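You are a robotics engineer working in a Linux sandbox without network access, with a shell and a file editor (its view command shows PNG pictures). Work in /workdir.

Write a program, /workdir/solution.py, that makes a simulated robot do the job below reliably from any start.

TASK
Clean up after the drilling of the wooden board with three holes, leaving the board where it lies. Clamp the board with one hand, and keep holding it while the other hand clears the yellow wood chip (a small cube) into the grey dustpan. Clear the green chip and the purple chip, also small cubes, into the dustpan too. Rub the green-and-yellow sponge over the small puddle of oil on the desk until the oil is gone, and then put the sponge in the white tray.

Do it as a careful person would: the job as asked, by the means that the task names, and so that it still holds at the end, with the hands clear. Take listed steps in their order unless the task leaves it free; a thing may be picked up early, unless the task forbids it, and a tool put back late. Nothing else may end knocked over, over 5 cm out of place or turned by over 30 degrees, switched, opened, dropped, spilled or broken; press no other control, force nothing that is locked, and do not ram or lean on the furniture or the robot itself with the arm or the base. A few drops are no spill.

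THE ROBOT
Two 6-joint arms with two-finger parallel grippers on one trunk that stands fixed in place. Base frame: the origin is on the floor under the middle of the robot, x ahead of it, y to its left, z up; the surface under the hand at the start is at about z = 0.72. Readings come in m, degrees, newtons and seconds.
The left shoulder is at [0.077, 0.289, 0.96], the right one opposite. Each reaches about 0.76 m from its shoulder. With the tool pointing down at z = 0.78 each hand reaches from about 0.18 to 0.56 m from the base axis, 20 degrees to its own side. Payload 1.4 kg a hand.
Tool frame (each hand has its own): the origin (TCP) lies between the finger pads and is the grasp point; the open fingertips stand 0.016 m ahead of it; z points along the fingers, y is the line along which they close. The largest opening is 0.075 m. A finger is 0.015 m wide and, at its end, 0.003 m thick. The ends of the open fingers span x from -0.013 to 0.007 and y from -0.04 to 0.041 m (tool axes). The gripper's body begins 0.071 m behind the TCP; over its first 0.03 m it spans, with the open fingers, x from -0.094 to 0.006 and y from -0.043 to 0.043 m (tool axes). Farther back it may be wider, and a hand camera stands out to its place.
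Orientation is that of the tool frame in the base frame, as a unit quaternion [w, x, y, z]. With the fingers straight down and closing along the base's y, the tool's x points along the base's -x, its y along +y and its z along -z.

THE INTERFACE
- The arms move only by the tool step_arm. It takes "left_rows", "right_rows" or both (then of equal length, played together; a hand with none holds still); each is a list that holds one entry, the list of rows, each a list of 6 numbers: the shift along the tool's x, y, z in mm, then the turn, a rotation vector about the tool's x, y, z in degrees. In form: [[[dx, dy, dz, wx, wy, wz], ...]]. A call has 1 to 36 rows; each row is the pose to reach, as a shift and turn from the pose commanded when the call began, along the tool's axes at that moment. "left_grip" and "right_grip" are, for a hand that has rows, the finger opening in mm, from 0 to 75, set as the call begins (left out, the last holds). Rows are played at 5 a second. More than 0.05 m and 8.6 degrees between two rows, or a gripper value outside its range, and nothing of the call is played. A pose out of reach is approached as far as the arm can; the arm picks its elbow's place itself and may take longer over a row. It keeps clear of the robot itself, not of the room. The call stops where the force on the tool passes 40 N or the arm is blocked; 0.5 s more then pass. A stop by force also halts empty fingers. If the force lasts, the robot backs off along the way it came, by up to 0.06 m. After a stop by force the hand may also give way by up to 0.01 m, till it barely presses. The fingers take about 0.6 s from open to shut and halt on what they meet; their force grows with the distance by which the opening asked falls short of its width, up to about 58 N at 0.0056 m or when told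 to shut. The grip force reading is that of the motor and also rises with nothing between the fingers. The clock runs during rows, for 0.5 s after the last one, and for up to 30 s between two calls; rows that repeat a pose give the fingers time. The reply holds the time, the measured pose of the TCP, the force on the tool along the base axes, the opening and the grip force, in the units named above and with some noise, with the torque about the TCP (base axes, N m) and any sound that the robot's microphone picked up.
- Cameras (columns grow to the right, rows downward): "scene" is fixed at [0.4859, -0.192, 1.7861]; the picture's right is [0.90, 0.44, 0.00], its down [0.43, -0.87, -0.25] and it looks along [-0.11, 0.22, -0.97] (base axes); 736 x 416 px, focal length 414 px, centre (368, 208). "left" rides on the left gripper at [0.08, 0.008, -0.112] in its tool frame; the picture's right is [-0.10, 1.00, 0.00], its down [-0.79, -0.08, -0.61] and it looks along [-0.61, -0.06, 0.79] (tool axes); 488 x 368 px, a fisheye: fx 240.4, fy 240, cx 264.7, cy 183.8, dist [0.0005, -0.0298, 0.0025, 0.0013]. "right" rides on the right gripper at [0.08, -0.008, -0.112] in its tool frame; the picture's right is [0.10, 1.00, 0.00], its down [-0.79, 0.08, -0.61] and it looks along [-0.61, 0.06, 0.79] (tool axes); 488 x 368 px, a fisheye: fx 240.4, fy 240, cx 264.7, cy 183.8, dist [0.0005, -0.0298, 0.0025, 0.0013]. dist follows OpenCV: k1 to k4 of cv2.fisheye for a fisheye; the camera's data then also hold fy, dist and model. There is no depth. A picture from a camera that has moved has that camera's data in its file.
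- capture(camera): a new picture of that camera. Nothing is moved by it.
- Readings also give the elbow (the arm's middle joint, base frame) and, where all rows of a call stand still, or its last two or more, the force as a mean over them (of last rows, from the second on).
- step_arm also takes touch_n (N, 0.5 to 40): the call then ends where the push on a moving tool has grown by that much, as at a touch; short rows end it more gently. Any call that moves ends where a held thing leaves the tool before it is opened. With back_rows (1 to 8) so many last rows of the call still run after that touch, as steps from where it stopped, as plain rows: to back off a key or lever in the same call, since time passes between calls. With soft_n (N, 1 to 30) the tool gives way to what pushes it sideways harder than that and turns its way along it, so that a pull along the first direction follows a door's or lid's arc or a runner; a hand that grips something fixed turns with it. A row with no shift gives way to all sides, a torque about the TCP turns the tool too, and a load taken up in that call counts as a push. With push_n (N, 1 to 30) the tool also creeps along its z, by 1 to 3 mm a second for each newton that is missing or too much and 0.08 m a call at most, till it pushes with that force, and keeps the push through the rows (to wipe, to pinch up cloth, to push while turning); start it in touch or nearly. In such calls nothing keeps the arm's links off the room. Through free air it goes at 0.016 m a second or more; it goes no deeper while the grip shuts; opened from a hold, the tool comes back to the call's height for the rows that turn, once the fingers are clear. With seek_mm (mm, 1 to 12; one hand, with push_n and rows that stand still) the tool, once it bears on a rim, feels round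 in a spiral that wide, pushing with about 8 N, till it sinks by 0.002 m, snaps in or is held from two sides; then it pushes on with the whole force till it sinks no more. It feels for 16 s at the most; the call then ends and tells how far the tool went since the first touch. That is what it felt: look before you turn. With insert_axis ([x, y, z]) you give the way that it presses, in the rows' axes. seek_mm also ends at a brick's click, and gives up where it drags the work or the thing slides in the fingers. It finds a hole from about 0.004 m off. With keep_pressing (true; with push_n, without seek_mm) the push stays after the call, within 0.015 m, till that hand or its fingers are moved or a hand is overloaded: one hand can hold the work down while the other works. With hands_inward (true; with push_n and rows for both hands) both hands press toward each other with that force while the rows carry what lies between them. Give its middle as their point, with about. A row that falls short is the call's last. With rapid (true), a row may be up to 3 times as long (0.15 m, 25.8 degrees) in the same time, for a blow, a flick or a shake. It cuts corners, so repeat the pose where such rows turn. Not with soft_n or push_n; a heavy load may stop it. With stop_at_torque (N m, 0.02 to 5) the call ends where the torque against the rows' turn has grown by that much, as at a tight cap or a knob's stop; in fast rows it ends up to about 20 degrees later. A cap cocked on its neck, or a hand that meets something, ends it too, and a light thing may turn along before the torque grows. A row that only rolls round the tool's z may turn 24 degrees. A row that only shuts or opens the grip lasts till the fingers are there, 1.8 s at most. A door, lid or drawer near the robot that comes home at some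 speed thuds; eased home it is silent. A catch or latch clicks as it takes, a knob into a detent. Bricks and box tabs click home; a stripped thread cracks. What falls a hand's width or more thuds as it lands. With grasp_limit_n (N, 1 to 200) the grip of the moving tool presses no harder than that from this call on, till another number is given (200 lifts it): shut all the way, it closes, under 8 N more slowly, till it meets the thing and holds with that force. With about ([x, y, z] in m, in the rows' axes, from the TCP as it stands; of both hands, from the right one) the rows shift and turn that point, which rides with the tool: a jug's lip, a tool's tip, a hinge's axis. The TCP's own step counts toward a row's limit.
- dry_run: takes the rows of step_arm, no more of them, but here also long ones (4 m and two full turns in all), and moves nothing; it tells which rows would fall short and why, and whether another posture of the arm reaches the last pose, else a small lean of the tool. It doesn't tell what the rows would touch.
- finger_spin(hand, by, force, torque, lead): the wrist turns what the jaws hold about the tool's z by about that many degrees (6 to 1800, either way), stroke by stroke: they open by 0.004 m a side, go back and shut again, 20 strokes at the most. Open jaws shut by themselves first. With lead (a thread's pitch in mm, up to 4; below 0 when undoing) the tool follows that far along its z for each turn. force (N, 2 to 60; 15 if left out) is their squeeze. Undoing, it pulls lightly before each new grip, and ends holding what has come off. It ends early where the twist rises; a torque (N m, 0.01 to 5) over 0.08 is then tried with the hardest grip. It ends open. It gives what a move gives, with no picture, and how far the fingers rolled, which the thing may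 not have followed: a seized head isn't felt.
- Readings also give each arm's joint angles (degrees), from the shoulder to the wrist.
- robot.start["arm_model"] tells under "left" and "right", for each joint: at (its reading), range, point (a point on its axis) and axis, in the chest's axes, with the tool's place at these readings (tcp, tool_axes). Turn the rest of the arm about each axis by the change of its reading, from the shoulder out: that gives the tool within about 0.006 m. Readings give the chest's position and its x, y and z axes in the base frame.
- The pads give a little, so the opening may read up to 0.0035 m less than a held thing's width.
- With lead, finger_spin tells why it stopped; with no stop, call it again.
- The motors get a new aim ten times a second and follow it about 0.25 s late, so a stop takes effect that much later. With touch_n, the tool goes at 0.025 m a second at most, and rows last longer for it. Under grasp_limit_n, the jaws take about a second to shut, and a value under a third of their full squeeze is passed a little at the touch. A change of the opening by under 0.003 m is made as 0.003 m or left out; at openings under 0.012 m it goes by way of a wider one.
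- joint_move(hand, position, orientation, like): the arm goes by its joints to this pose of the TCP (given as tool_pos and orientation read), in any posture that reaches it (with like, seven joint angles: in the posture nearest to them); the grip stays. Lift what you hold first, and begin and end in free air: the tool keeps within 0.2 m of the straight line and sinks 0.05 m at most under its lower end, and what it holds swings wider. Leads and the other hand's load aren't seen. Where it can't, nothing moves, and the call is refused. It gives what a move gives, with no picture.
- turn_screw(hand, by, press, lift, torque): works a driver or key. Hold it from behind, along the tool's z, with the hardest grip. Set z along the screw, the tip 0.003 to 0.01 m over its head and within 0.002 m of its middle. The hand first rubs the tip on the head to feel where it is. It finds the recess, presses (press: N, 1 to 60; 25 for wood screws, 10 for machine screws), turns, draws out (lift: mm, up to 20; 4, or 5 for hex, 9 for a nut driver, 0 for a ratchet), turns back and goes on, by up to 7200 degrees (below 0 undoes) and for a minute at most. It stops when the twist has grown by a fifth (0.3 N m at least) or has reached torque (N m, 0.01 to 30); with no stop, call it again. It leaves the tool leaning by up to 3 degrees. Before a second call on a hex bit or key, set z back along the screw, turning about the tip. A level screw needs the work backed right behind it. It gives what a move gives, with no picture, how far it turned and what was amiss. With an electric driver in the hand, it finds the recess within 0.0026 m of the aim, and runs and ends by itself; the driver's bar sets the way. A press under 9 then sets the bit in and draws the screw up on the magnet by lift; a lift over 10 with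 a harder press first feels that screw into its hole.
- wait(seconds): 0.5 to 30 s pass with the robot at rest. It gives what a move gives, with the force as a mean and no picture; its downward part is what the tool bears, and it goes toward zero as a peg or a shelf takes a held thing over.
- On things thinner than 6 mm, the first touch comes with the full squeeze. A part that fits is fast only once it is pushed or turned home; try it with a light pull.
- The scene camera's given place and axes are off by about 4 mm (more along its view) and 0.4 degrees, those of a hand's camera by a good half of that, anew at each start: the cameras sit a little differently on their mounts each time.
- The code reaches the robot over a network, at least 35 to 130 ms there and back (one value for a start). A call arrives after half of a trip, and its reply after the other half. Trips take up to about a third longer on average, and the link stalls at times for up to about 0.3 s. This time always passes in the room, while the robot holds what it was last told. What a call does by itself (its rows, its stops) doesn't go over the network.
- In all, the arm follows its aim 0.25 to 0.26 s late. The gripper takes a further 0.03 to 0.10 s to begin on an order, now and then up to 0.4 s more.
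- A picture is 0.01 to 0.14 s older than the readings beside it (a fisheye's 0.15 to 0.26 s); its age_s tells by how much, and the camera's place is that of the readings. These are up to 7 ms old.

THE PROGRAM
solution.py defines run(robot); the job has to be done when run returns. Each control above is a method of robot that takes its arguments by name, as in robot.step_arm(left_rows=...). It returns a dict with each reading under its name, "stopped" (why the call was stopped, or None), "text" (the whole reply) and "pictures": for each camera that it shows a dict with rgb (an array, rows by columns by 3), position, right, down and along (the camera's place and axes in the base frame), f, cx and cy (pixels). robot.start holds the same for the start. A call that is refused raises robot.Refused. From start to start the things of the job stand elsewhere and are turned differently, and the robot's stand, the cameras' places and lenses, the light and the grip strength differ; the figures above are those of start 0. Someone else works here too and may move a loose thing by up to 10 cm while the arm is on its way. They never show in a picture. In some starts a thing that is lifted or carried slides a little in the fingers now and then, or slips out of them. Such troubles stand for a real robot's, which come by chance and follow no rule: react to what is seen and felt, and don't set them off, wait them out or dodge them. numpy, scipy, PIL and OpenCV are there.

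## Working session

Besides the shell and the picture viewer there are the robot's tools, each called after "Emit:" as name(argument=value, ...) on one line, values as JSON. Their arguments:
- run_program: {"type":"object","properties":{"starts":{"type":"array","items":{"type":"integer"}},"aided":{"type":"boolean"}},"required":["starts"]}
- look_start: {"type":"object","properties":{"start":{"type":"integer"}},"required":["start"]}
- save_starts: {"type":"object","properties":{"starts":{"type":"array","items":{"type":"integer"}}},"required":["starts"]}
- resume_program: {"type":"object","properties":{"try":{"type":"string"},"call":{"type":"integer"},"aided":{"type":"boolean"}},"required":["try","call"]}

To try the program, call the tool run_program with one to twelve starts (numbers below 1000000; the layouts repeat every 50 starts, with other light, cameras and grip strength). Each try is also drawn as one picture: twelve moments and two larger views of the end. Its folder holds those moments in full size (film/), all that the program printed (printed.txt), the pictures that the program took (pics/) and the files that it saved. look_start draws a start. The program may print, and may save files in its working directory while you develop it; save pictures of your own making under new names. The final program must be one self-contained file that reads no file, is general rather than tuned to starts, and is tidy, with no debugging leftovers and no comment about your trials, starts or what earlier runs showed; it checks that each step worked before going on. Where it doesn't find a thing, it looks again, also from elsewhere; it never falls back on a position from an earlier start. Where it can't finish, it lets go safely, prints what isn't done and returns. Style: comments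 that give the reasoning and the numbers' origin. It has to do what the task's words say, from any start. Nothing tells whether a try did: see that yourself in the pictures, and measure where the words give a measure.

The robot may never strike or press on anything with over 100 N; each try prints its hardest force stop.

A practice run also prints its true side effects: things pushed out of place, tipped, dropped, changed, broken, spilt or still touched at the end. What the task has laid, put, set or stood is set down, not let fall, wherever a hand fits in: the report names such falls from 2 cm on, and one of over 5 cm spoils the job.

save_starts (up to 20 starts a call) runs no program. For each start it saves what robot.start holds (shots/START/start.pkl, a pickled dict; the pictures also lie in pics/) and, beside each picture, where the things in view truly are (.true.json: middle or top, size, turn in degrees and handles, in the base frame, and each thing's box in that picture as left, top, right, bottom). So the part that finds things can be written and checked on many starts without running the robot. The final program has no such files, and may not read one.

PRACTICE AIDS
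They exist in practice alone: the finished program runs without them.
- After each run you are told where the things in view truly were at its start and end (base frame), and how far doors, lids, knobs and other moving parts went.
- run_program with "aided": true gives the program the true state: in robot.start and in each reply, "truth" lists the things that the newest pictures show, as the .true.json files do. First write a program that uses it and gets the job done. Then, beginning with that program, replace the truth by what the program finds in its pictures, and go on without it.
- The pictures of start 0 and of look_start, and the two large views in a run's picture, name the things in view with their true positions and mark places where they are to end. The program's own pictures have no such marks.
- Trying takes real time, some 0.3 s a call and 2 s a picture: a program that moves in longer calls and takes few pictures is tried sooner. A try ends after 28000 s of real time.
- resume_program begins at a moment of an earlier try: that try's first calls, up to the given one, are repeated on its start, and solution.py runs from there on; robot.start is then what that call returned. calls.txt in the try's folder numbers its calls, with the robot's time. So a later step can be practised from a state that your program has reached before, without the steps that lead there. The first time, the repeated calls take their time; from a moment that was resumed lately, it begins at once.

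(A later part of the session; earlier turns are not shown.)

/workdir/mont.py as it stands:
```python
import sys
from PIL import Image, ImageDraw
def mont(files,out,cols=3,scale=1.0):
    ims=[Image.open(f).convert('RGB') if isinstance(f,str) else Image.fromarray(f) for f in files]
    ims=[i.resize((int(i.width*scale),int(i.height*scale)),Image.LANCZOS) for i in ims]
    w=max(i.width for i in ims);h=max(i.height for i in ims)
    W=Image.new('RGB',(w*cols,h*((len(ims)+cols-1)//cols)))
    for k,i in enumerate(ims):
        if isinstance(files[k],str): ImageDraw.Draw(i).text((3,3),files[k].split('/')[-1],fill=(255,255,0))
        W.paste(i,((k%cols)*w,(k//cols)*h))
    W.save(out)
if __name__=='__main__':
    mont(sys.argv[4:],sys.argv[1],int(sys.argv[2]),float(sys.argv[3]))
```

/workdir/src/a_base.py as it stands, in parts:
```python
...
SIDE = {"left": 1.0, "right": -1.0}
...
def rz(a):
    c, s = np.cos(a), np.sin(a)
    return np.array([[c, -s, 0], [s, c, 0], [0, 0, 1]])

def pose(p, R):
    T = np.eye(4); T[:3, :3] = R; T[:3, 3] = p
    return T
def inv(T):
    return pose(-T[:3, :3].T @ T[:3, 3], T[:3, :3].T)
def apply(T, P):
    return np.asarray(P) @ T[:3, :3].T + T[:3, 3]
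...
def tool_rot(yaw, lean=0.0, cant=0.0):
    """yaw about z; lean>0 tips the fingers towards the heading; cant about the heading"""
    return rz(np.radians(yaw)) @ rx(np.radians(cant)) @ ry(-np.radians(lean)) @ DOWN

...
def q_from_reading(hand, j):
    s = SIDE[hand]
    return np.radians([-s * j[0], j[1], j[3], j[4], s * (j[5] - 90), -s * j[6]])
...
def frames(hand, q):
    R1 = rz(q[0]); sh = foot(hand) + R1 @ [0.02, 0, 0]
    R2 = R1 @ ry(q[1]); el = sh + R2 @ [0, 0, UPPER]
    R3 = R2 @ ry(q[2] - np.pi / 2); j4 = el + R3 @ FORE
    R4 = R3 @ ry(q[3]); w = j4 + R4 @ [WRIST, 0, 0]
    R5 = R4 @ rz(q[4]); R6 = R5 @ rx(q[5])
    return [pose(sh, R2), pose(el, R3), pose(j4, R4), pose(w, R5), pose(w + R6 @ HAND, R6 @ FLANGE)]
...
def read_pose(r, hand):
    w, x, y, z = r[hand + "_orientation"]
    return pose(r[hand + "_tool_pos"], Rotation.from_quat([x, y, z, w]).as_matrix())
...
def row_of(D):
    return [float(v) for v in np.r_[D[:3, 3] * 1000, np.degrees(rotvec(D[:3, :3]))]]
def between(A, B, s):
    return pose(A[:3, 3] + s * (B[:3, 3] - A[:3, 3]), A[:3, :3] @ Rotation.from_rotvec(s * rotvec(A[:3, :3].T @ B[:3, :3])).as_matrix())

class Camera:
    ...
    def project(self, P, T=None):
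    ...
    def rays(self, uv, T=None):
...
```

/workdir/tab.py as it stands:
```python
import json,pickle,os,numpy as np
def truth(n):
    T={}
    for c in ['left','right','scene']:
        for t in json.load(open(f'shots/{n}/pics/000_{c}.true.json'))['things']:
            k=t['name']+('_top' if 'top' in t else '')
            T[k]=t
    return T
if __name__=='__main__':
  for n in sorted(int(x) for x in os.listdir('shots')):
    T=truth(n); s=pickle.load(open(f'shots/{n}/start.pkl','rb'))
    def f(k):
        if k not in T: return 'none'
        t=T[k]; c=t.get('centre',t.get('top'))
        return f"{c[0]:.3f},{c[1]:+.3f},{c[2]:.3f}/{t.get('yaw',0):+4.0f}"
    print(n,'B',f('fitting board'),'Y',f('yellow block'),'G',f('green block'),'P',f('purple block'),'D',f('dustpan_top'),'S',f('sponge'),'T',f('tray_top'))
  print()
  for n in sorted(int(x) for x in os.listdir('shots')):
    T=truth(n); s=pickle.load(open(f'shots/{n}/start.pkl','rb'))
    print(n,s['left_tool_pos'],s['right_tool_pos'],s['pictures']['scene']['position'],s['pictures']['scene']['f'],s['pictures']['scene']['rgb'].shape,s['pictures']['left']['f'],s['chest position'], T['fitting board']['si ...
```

View /workdir/v/a.png

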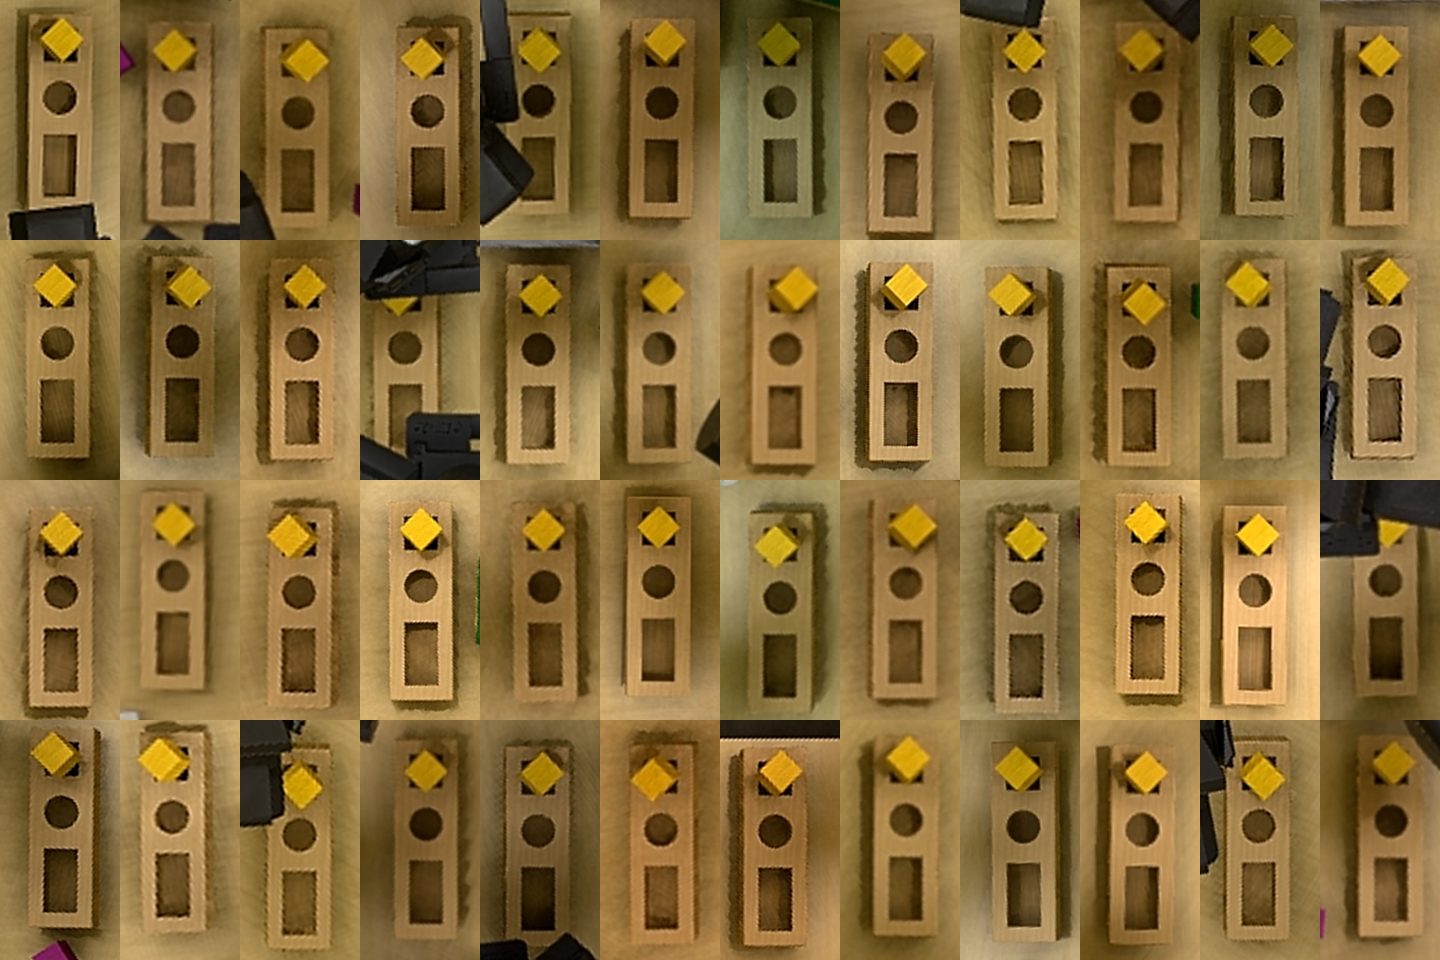

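```bash
cd /workdir; cat > t2.py <<'E'
exec(open('src/a_base.py').read())
import pickle
from tab import truth
from PIL import Image
np.set_printoptions(precision=2,suppress=True,linewidth=160)
tiles=[]
for n in range(0,50):
    s=pickle.load(open(f'shots/{n}/start.pkl','rb'));T=truth(n)
    c=Camera(s['pictures']['scene'])
    u,v=np.meshgrid(np.arange(-70,70)*0.002,np.arange(-70,70)*0.002)
    P=np.stack([0.34-v,-0.08-u,0*u+0.72],-1)
    uv=c.project(P).astype('float32')
    tiles.append(cv2.remap(c.rgb,uv[...,0],uv[...,1],cv2.INTER_CUBIC))
from mont import mont
mont(tiles[:50],'v/a.png',10)
tiles=[]
for n in [0,3,7,10,14,17,19,22]:
    s=pickle.load(open(f'shots/{n}/start.pkl','rb'));T=truth(n)
    c=Camera(s['pictures']['scene'])
    b=T['dustpan_top'];ctr=np.array(b['top']);ctr[2]=0.722
    u,v=np.meshgrid(np.arange(-230,140)*0.001,np.arange(-150,150)*0.001)
    P=ctr+np.stack([u,-v,0*u],-1)@rz(np.radians(b['yaw'])).T
    uv=c.project(P).astype('float32')
    tiles.append(cv2.remap(c.rgb,uv[...,0],uv[...,1],cv2.INTER_CUBIC))
    print(T['dustpan'],b)
mont(tiles,'v/b.png',4)
E
python3 t2.py | cut -c1-330 | head -3
```

```text
{'name': 'dustpan', 'centre': [0.45, 0.279, 0.752], 'size': [0.343, 0.245, 0.064], 'yaw': -8.0, 'tilt': 0, 'foot_top_z': [0.72, 0.784], 'handles': [[0.332, 0.295, 0.769]], 'box': [398, 102, 510, 220]} {'name': 'dustpan', 'top': [0.487, 0.274, 0.725], 'size': [0.143, 0.202], 'yaw': -8.0}
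{'name': 'dustpan', 'centre': [0.489, 0.272, 0.752], 'size': [0.343, 0.245, 0.064], 'yaw': 9.0, 'tilt': 0, 'foot_top_z': [0.72, 0.784], 'handles': [[0.372, 0.253, 0.769]], 'box': [423, 185, 552, 327]} {'name': 'dustpan', 'top': [0.526, 0.278, 0.725], 'size': [0.143, 0.202], 'yaw': 9.0}
{'name': 'dustpan', 'centre': [0.547, 0.236, 0.752], 'size': [0.343, 0.245, 0.064], 'yaw': 6.0, 'tilt': 0, 'foot_top_z': [0.72, 0.784], 'handles': [[0.429, 0.223, 0.769]], 'box': [388, 241, 506, 399]} {'name': 'dustpan', 'top': [0.584, 0.24, 0.725], 'size': [0.143, 0.202], 'yaw': 6.0}Traceback (most recent call last):
  File "/workdir/t2.py", line 25, in <module>
    print(T['dustpan'],b)
          ~^^^^^^^^^^^
KeyError: 'dustpan'
```

View /workdir/v/a.png

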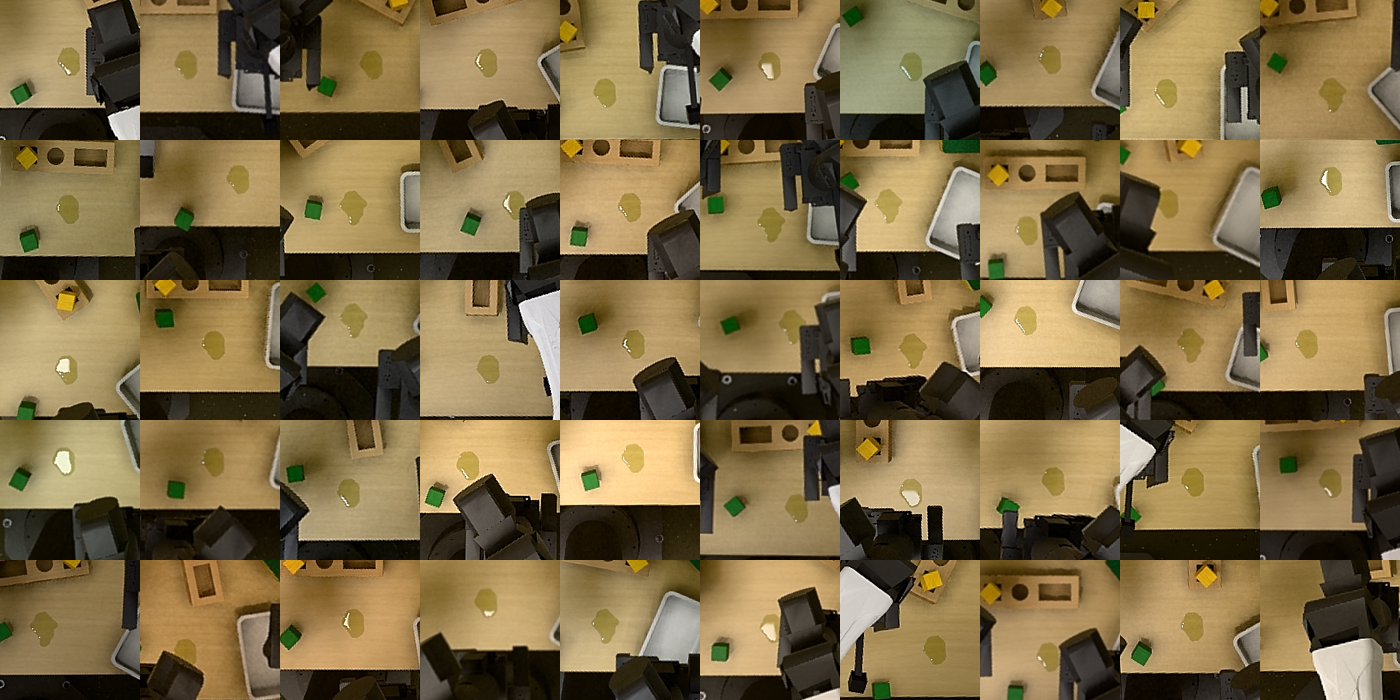

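View /workdir/v/b.png

```text
The path /workdir/v/b.png does not exist. Please provide a valid path.
```

```bash
cd /workdir; sed -i "s/    print(T\['dustpan'\],b)//" t2.py; python3 t2.py; python3 - <<'E'
from tab import truth
import numpy as np
for n in range(0,12):
    T=truth(n); c=np.array(T['sponge']['corners']); print(np.round([np.linalg.norm((c[i]-c[i-1])[:2]) for i in range(4)],3), c[:,2],T['sponge']['top_z'],T.get('eraser'))
print(truth(23)['eraser'])
E
```

```text
[0.06  0.09  0.06  0.089] [0.737 0.749 0.737 0.723] 0.752 None
[0.059 0.089 0.059 0.089] [0.723 0.723 0.737 0.749] 0.752 None
[0.089 0.06  0.09  0.059] [0.749 0.723 0.723 0.723] 0.752 None
[0.06  0.089 0.06  0.089] [0.723 0.737 0.723 0.723] 0.752 None
[0.06  0.089 0.061 0.09 ] [0.737 0.749 0.723 0.723] 0.752 None
[0.09 0.06 0.09 0.06] [0.723 0.723 0.737 0.723] 0.752 None
[0.059 0.089 0.06  0.09 ] [0.723 0.723 0.737 0.749] 0.752 None
[0.09  0.06  0.089 0.06 ] [0.723 0.737 0.749 0.723] 0.752 None
[0.061 0.09  0.059 0.089] [0.737 0.723 0.737 0.749] 0.752 None
[0.059 0.089 0.059 0.091] [0.737 0.749 0.723 0.723] 0.752 None
[0.06  0.09  0.059 0.09 ] [0.723 0.723 0.723 0.737] 0.752 None
[0.059 0.09  0.059 0.09 ] [0.737 0.723 0.737 0.749] 0.752 None
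{'name': 'eraser', 'centre': [0.7, -0.05, 0.726], 'size': [0.062, 0.022, 0.012], 'yaw': 180.0, 'tilt': 0, 'foot_top_z': [0.72, 0.732], 'box': [514, 163, 541, 178]}
```

View /workdir/v/b.png

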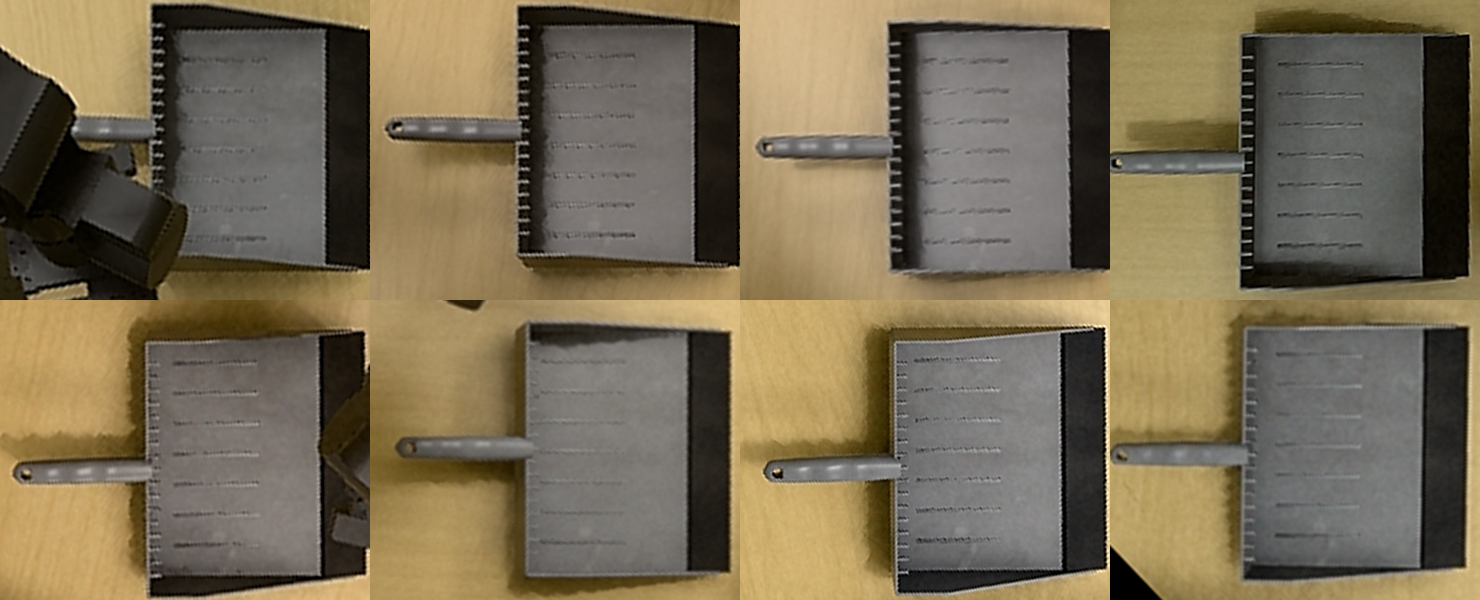

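```bash
cd /workdir; cat > exp2.py <<'E'
import pickle
def run(robot):
    cmd={h:read_pose(robot.start,h) for h in SIDE}
    log=[]
    def go(grip=None,**tg):
        n=1
        for h,T in tg.items():
            d=row_of(inv(cmd[h])@T); n=max(n,int(np.ceil(max(np.linalg.norm(d[:3])/35,np.linalg.norm(d[3:])/7))))
        kw={}
        for h,T in tg.items():
            kw[h+'_rows']=[[row_of(inv(cmd[h])@between(cmd[h],T,(i+1)/n)) for i in range(n)]]
            if grip is not None: kw[h+'_grip']=grip
        r=robot.step_arm(**kw); cmd.update(tg)
        print('stopped',r['stopped'],[np.round(row_of(inv(cmd[h])@read_pose(r,h))) for h in tg])
        return robot.wait(seconds=0.5)
    def cap(r,*cs):
        for c in cs:
            log.append((c,r,robot.capture(camera=c)['pictures'][c]))
    # left camera looks at the right arm from the side
    r=go(left=pose([0.36,0.05,1.0],tool_rot(-90,60)),right=pose([0.42,-0.25,0.88],tool_rot(0)))
    cap(r,'scene','left')
    r=go(left=pose([0.40,-0.08,0.97],tool_rot(-90,50)),right=pose([0.42,-0.25,0.9],tool_rot(0)))
    cap(r,'scene','left')
    r=go(left=pose([0.40,-0.06,0.97],tool_rot(-90,50)),right=pose([0.42,-0.25,0.9],tool_rot(90)))
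    cap(r,'scene','left')
    r=go(left=pose([0.40,-0.06,0.97],tool_rot(-90,50)),right=pose([0.42,-0.25,0.9],tool_rot(90)),grip=40)
    cap(r,'left')
    r=go(left=pose([0.30,0.0,1.05],tool_rot(-90,70)),right=pose([0.6,-0.27,0.85],tool_rot(0,45)),grip=75)
    cap(r,'scene','left')
    r=go(left=pose([0.45,0.3,1.0],tool_rot(0,20)),right=pose([0.6,-0.2,1.1],tool_rot(0,85,0)))
    r=go(right=pose([0.6,-0.2,1.1],tool_rot(0,85,0)@rz(np.pi/2)))
    cap(r,'scene')
    pickle.dump(log,open('log.pkl','wb'))
E
cat src/a_base.py exp2.py > solution.py
```

```text
(no output)
```

Emit:
run_program(starts=[27])

```text
start 27: the program ran to its end; ended at 27 s after 24 calls; force stops 0; side effects: none; picture: runs/005_start27/film.png
truly, at the start (base frame, m): fitting board middle [0.613, -0.053, 0.733], turned -91.0 degrees; yellow block middle [0.543, -0.052, 0.761], turned -46.0 degrees; dustpan top [0.518, 0.274, 0.725], turned 7.0 degrees; green block middle [0.43, 0.057, 0.735], turned -43.0 degrees; purple block middle [0.741, 0.079, 0.735], turned -41.0 degrees; sponge middle [0.612, -0.142, 0.736]; tray top [0.45, -0.214, 0.724], turned 70.0 degrees; dustpan middle [0.481, 0.27, 0.752], turned 7.0 degrees; sorting tray middle [0.45, -0.214, 0.736], turned 70.0 degrees
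truly, at the end (base frame, m): fitting board middle [0.613, -0.053, 0.733], turned -91.0 degrees; yellow block middle [0.543, -0.052, 0.761], turned -46.0 degrees; dustpan top [0.518, 0.274, 0.725], turned 7.0 degrees; green block middle [0.43, 0.057, 0.735], turned -43.0 degrees; purple block middle [0.741, 0.079, 0.735], turned -41.0 degrees; sponge middle [0.612, -0.142, 0.736]; tray top [0.45, -0.214, 0.724], turned 70.0 degrees; dustpan middle [0.481, 0.27, 0.752], turned 7.0 degrees; sorting tray middle [0.45, -0.214, 0.736], turned 70.0 degrees
stopped None [array([-1., -2., -0., -0.,  1., -0.]), array([ 2.,  2., -2.,  0.,  0., -0.])]
stopped None [array([-3., -1., -1., -0., -0.,  1.]), array([ 1.,  1.,  4.,  0.,  1., -0.])]
stopped None [array([ 2.,  2.,  5., -0.,  1., -0.]), array([ 1.,  0.,  2., -0.,  0.,  0.])]
stopped None [array([ 2.,  1.,  5., -0.,  0., -0.]), array([ 1.,  0.,  2., -0.,  0.,  0.])]
stopped None [array([1., 2., 1., 0., 1., 0.]), array([-1.,  2., -4., -0.,  0., -0.])]
stopped None [array([ 1., -1., -3.,  0., -0.,  1.]), array([12., -2.,  1., -0.,  2., -0.])]
stopped None [array([ 1.,  7., -1., -1.,  0., -0.])]
```

```bash
cd /workdir; cat > t3.py <<'E'
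exec(open('src/a_base.py').read())
import pickle
from mont import mont
log=pickle.load(open('runs/005_start27/log.pkl','rb'))
tiles=[]
for k,(c,r,pic) in enumerate(log):
    if k not in (3,5,7,8,9,4): continue
    cam=Camera(pic); h='right'
    F=frames(h,q_from_reading(h,r[h+'_joint angles']))
    # virtual pinhole view aimed at the wrist
    tgt=F[3][:3,3] if k not in (3,5) else apply(F[4],[-0.02,0,-0.09])
    o=cam.T[:3,3]; d=np.linalg.norm(tgt-o); z=(tgt-o)/d; y=cam.T[:3,1]-z*(z@cam.T[:3,1]); y/=np.linalg.norm(y); x=np.cross(y,z)
    if c=='left': x,y=-x,-y
    mm=0.0006 if k in (3,5) else 0.0011
    u,v=np.meshgrid(np.arange(-240,240)*mm,np.arange(-240,240)*mm)
    uv=cam.project(tgt+u[...,None]*x+v[...,None]*y).astype('float32')
    im=cv2.remap(cam.rgb,uv[...,0],uv[...,1],cv2.INTER_CUBIC); im=((im/255.)**0.5*255).astype('uint8')
    def pr(P):
        X=P-o; return tuple(int(round(a)) for a in (240+(X@x)/(X@z)*d/mm,240+(X@y)/(X@z)*d/mm))
    pts=[F[0][:3,3],F[1][:3,3],F[2][:3,3],F[3][:3,3],apply(F[4],[-0.044,0,0]),F[4][:3,3]]
    for a,b in zip(pts,pts[1:]): cv2.line(im,pr(a),pr(b),(255,0,0),1)
    for a in pts: cv2.circle(im,pr(a),3,(255,255,0),-1)
    cv2.line(im,(10,470),(10+int(0.1/mm),470),(255,0,255),2)
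    tiles.append(im)
mont(tiles,'v/a.png',3)
E
python3 t3.py
```

```text
(no output)
```

View /workdir/v/a.png

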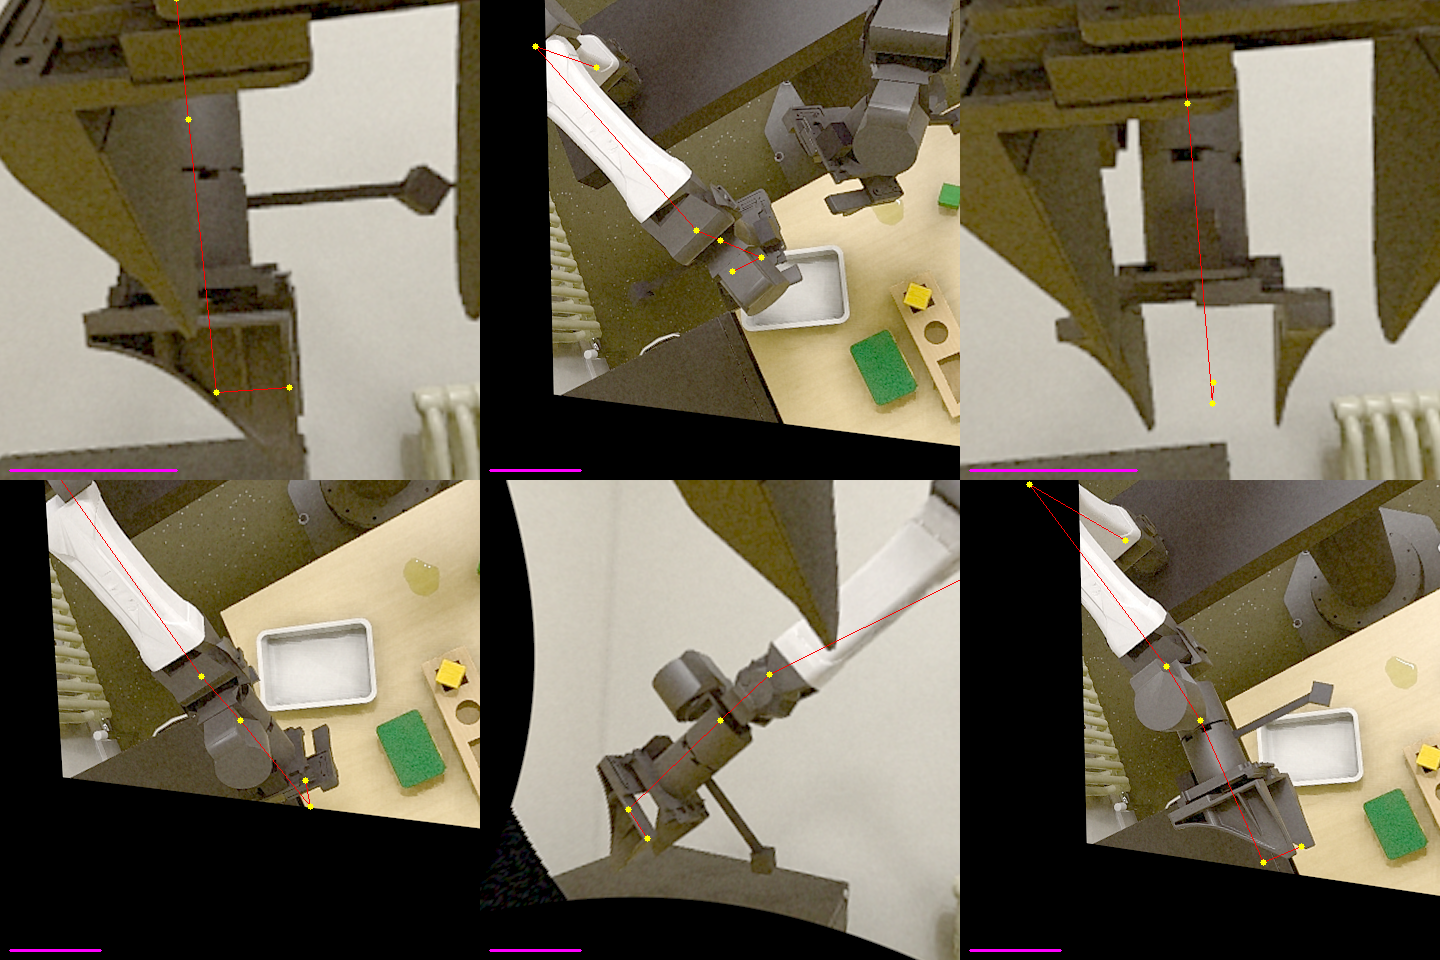

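```bash
cd /workdir; cat > t4.py <<'E'
exec(open('src/a_base.py').read())
import pickle
from tab import truth
np.set_printoptions(precision=2,suppress=True,linewidth=160)
S={}
for n in range(50):
    s=pickle.load(open(f'shots/{n}/start.pkl','rb'));T=truth(n)
    c=Camera(s['pictures']['scene']); L=np.log(cv2.GaussianBlur(c.rgb.astype('float32'),(0,0),0.7)+2)
    def at(P): 
        uv=c.project(np.array(P,float).reshape(-1,3)).astype('float32'); return cv2.remap(L,uv[None,:,0],uv[None,:,1],cv2.INTER_LINEAR)[0]
    g=np.array([[x,y,0.72] for x in np.arange(0.3,0.75,0.02) for y in np.arange(-0.3,0.3,0.02)])
    v=at(g); v=v[(v[:,0]-v[:,2]>0.3)&(v[:,1]>4)]; d=np.median(v,0)
    def add(k,P):
        v=np.median(at(P),0)-d; S.setdefault(k,[]).append([v[1],v[0]-v[1],v[2]-v[1]])
    S.setdefault('desk',[]).append([np.exp(d[1]),d[0]-d[1],d[2]-d[1]])
    for k in ['yellow block','green block','purple block']: add(k,np.array(T[k]['centre'])+[0,0,0.012])
    add('sponge',np.array(T['sponge']['centre'])+[0,0,0.016]); add('tray',T['tray_top']['top']); add('pan',T['dustpan_top']['top'])
    b=T['fitting board']; R=rz(np.radians(b['yaw'])); add('board',[np.array(b['centre'])+R@[x,y,0.013] for x in(-0.024,0.024) for y in(-0.04,0.01)])
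    add('hole',np.array(b['centre'])+R@[0,0.055,0.013])
for k,v in S.items(): print(k.ljust(14),np.percentile(v,[2,15,50,85,98],axis=0).T.tolist().__repr__()[:0],*np.percentile(v,[2,15,50,85,98],axis=0).T)
E
python3 t4.py
python3 -c "
from PIL import Image
import numpy as np
P='runs/004_start0/pics/'
def g(f,b,s):
    a=np.array(Image.open(P+f).convert('RGB').crop(b).resize(((b[2]-b[0])*s,(b[3]-b[1])*s),Image.BICUBIC))/255.
    return (a**0.5*255).astype('uint8')
from mont import mont
mont([g(f,(110,130,440,368),2) for f in ['020_left.png','028_left.png','021_right.png','025_right.png']],'v/a.png',2)
"
```

```text
desk            [120.09 131.03 141.11 154.8  168.66] [0.09 0.15 0.18 0.21 0.25] [-0.58 -0.54 -0.49 -0.43 -0.37]
yellow block    [-0.24 -0.05  0.11  0.16  0.2 ] [0.05 0.07 0.08 0.09 0.1 ] [-3.11 -2.8  -2.19 -1.48 -1.27]
green block     [-0.89 -0.7  -0.43 -0.29 -0.22] [-2.6  -1.97 -1.29 -1.   -0.13] [-2.34 -1.6  -0.81 -0.46  0.34]
purple block    [-2.36 -1.99 -1.6  -1.39 -1.15] [0.94 1.14 1.35 1.65 1.87] [1.21 1.44 1.68 2.   2.22]
sponge          [-1.32 -1.21 -0.99 -0.77 -0.68] [-2.5  -2.28 -1.93 -1.65 -0.75] [-1.81 -1.45 -0.91 -0.56 -0.35]
tray            [-1.6  -0.12  0.07  0.16  0.21] [-0.16 -0.15 -0.14 -0.13  0.09] [-0.41  0.32  0.4   0.43  0.45]
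pan             [-0.86 -0.31 -0.21 -0.08  0.03] [-0.17 -0.16 -0.15 -0.14 -0.12] [0.38 0.41 0.45 0.49 0.52]
board           [-0.42 -0.33 -0.14 -0.02  0.05] [0.04 0.05 0.06 0.08 0.09] [-0.35 -0.2  -0.06 -0.01  0.03]
hole            [-1.26 -0.89 -0.55 -0.38 -0.32] [0.07 0.08 0.11 0.15 0.17] [-1.12 -0.57 -0.28 -0.13 -0.04]
```

View /workdir/v/a.png

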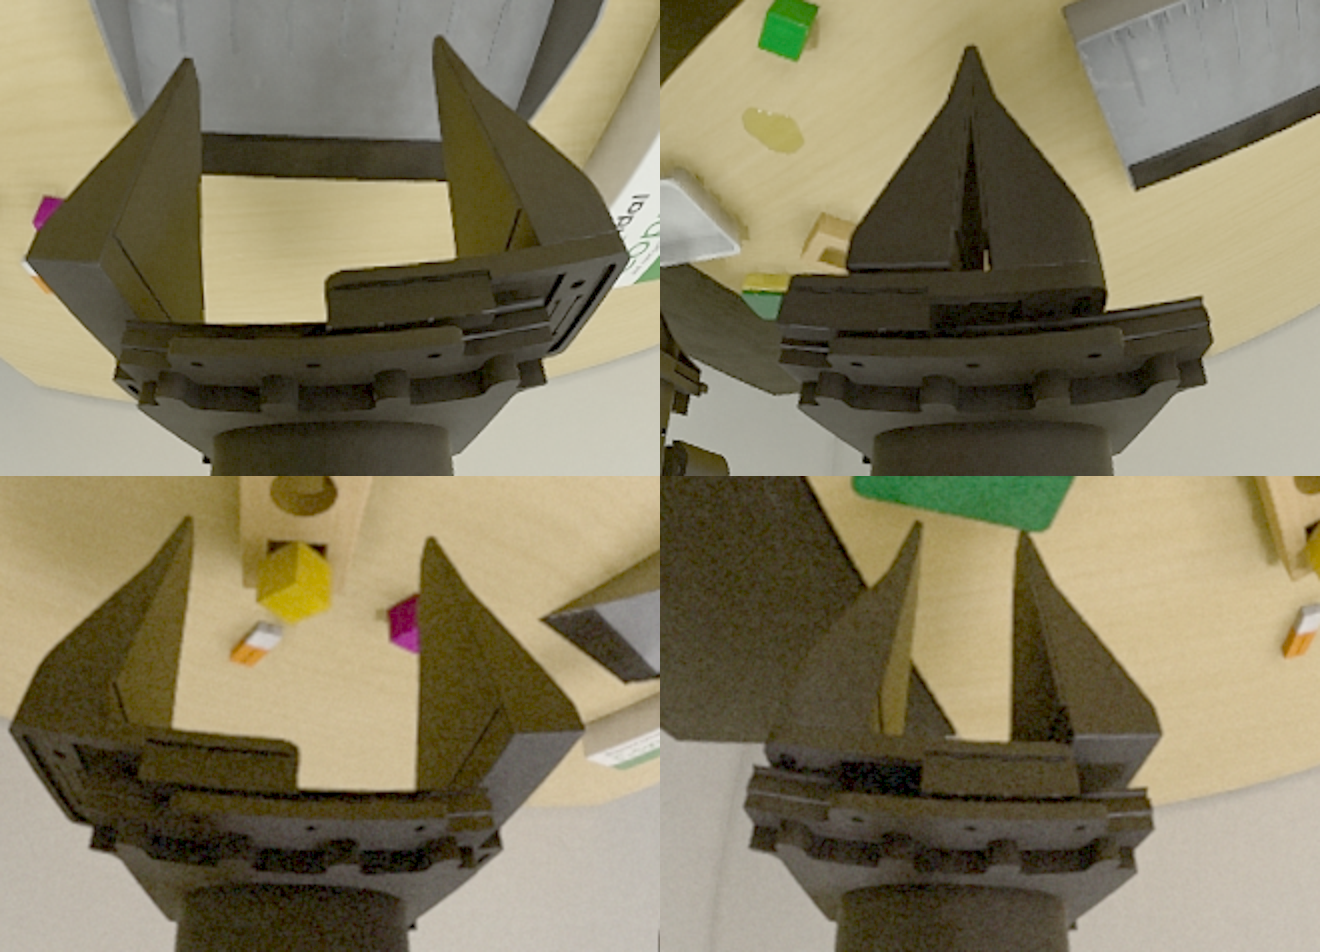

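```bash
cd /workdir; cat > t5.py <<'E'
exec(open('src/a_base.py').read())
import pickle
np.set_printoptions(precision=4,suppress=True,linewidth=160)
s=pickle.load(open('shots/0/start.pkl','rb'))
def tri(h,a,wa,b,wb,sg):
    c=Camera(s['pictures'][h]); T=inv(read_pose(s,h))@c.T
    A=np.zeros((3,3));B=np.zeros(3)
    for p,w in((a,wa),(b,wb)):
        uv=np.array([110+(p[0]%660)/2-0.25,130+(p[1]%476)/2-0.25]); d=c.rays(uv,T); d/=np.linalg.norm(d)
        M=np.eye(3)-np.outer(d,d); o=T[:3,3]-[0,sg*w/2,0]; A+=M;B+=M@o
    return np.linalg.solve(A,B)
print('tipL',tri('left',(189,58),.075,(968,46),0,-1)); print('tipR',tri('left',(438,36),.075,(973,46),0,1))
print('cornerL',tri('left',(27,259),.075,(849,268),0,-1)); print('cornerR',tri('left',(622,233),.075,(1099,254),0,1))
print('shoulderL',tri('left',(32,243),.075,(853,235),0,-1)); print('shoulderR',tri('left',(592,178),.075,(1088,212),0,1))
print('r tipL',tri('right',(189,517),.075,(918,522),0.03,-1)); print('r tipR',tri('right',(431,538),.075,(1023,531),0.03,1))
print('r cornerR',tri('right',(584,728),.075,(1161,733),0.03,1))
E
python3 t5.py
```

```text
tipL [0.0062 0.0004 0.0142]
tipR [0.008  0.002  0.0113]
cornerL [ 0.0086 -0.0211 -0.0641]
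cornerR [ 0.0093  0.0236 -0.0658]
shoulderL [ 0.0109 -0.0202 -0.0598]
shoulderR [ 0.0068  0.024  -0.0513]
r tipL [ 0.0014 -0.0014  0.021 ]
r tipR [0.0032 0.0018 0.0175]
r cornerR [ 0.0031  0.0253 -0.0577]
```

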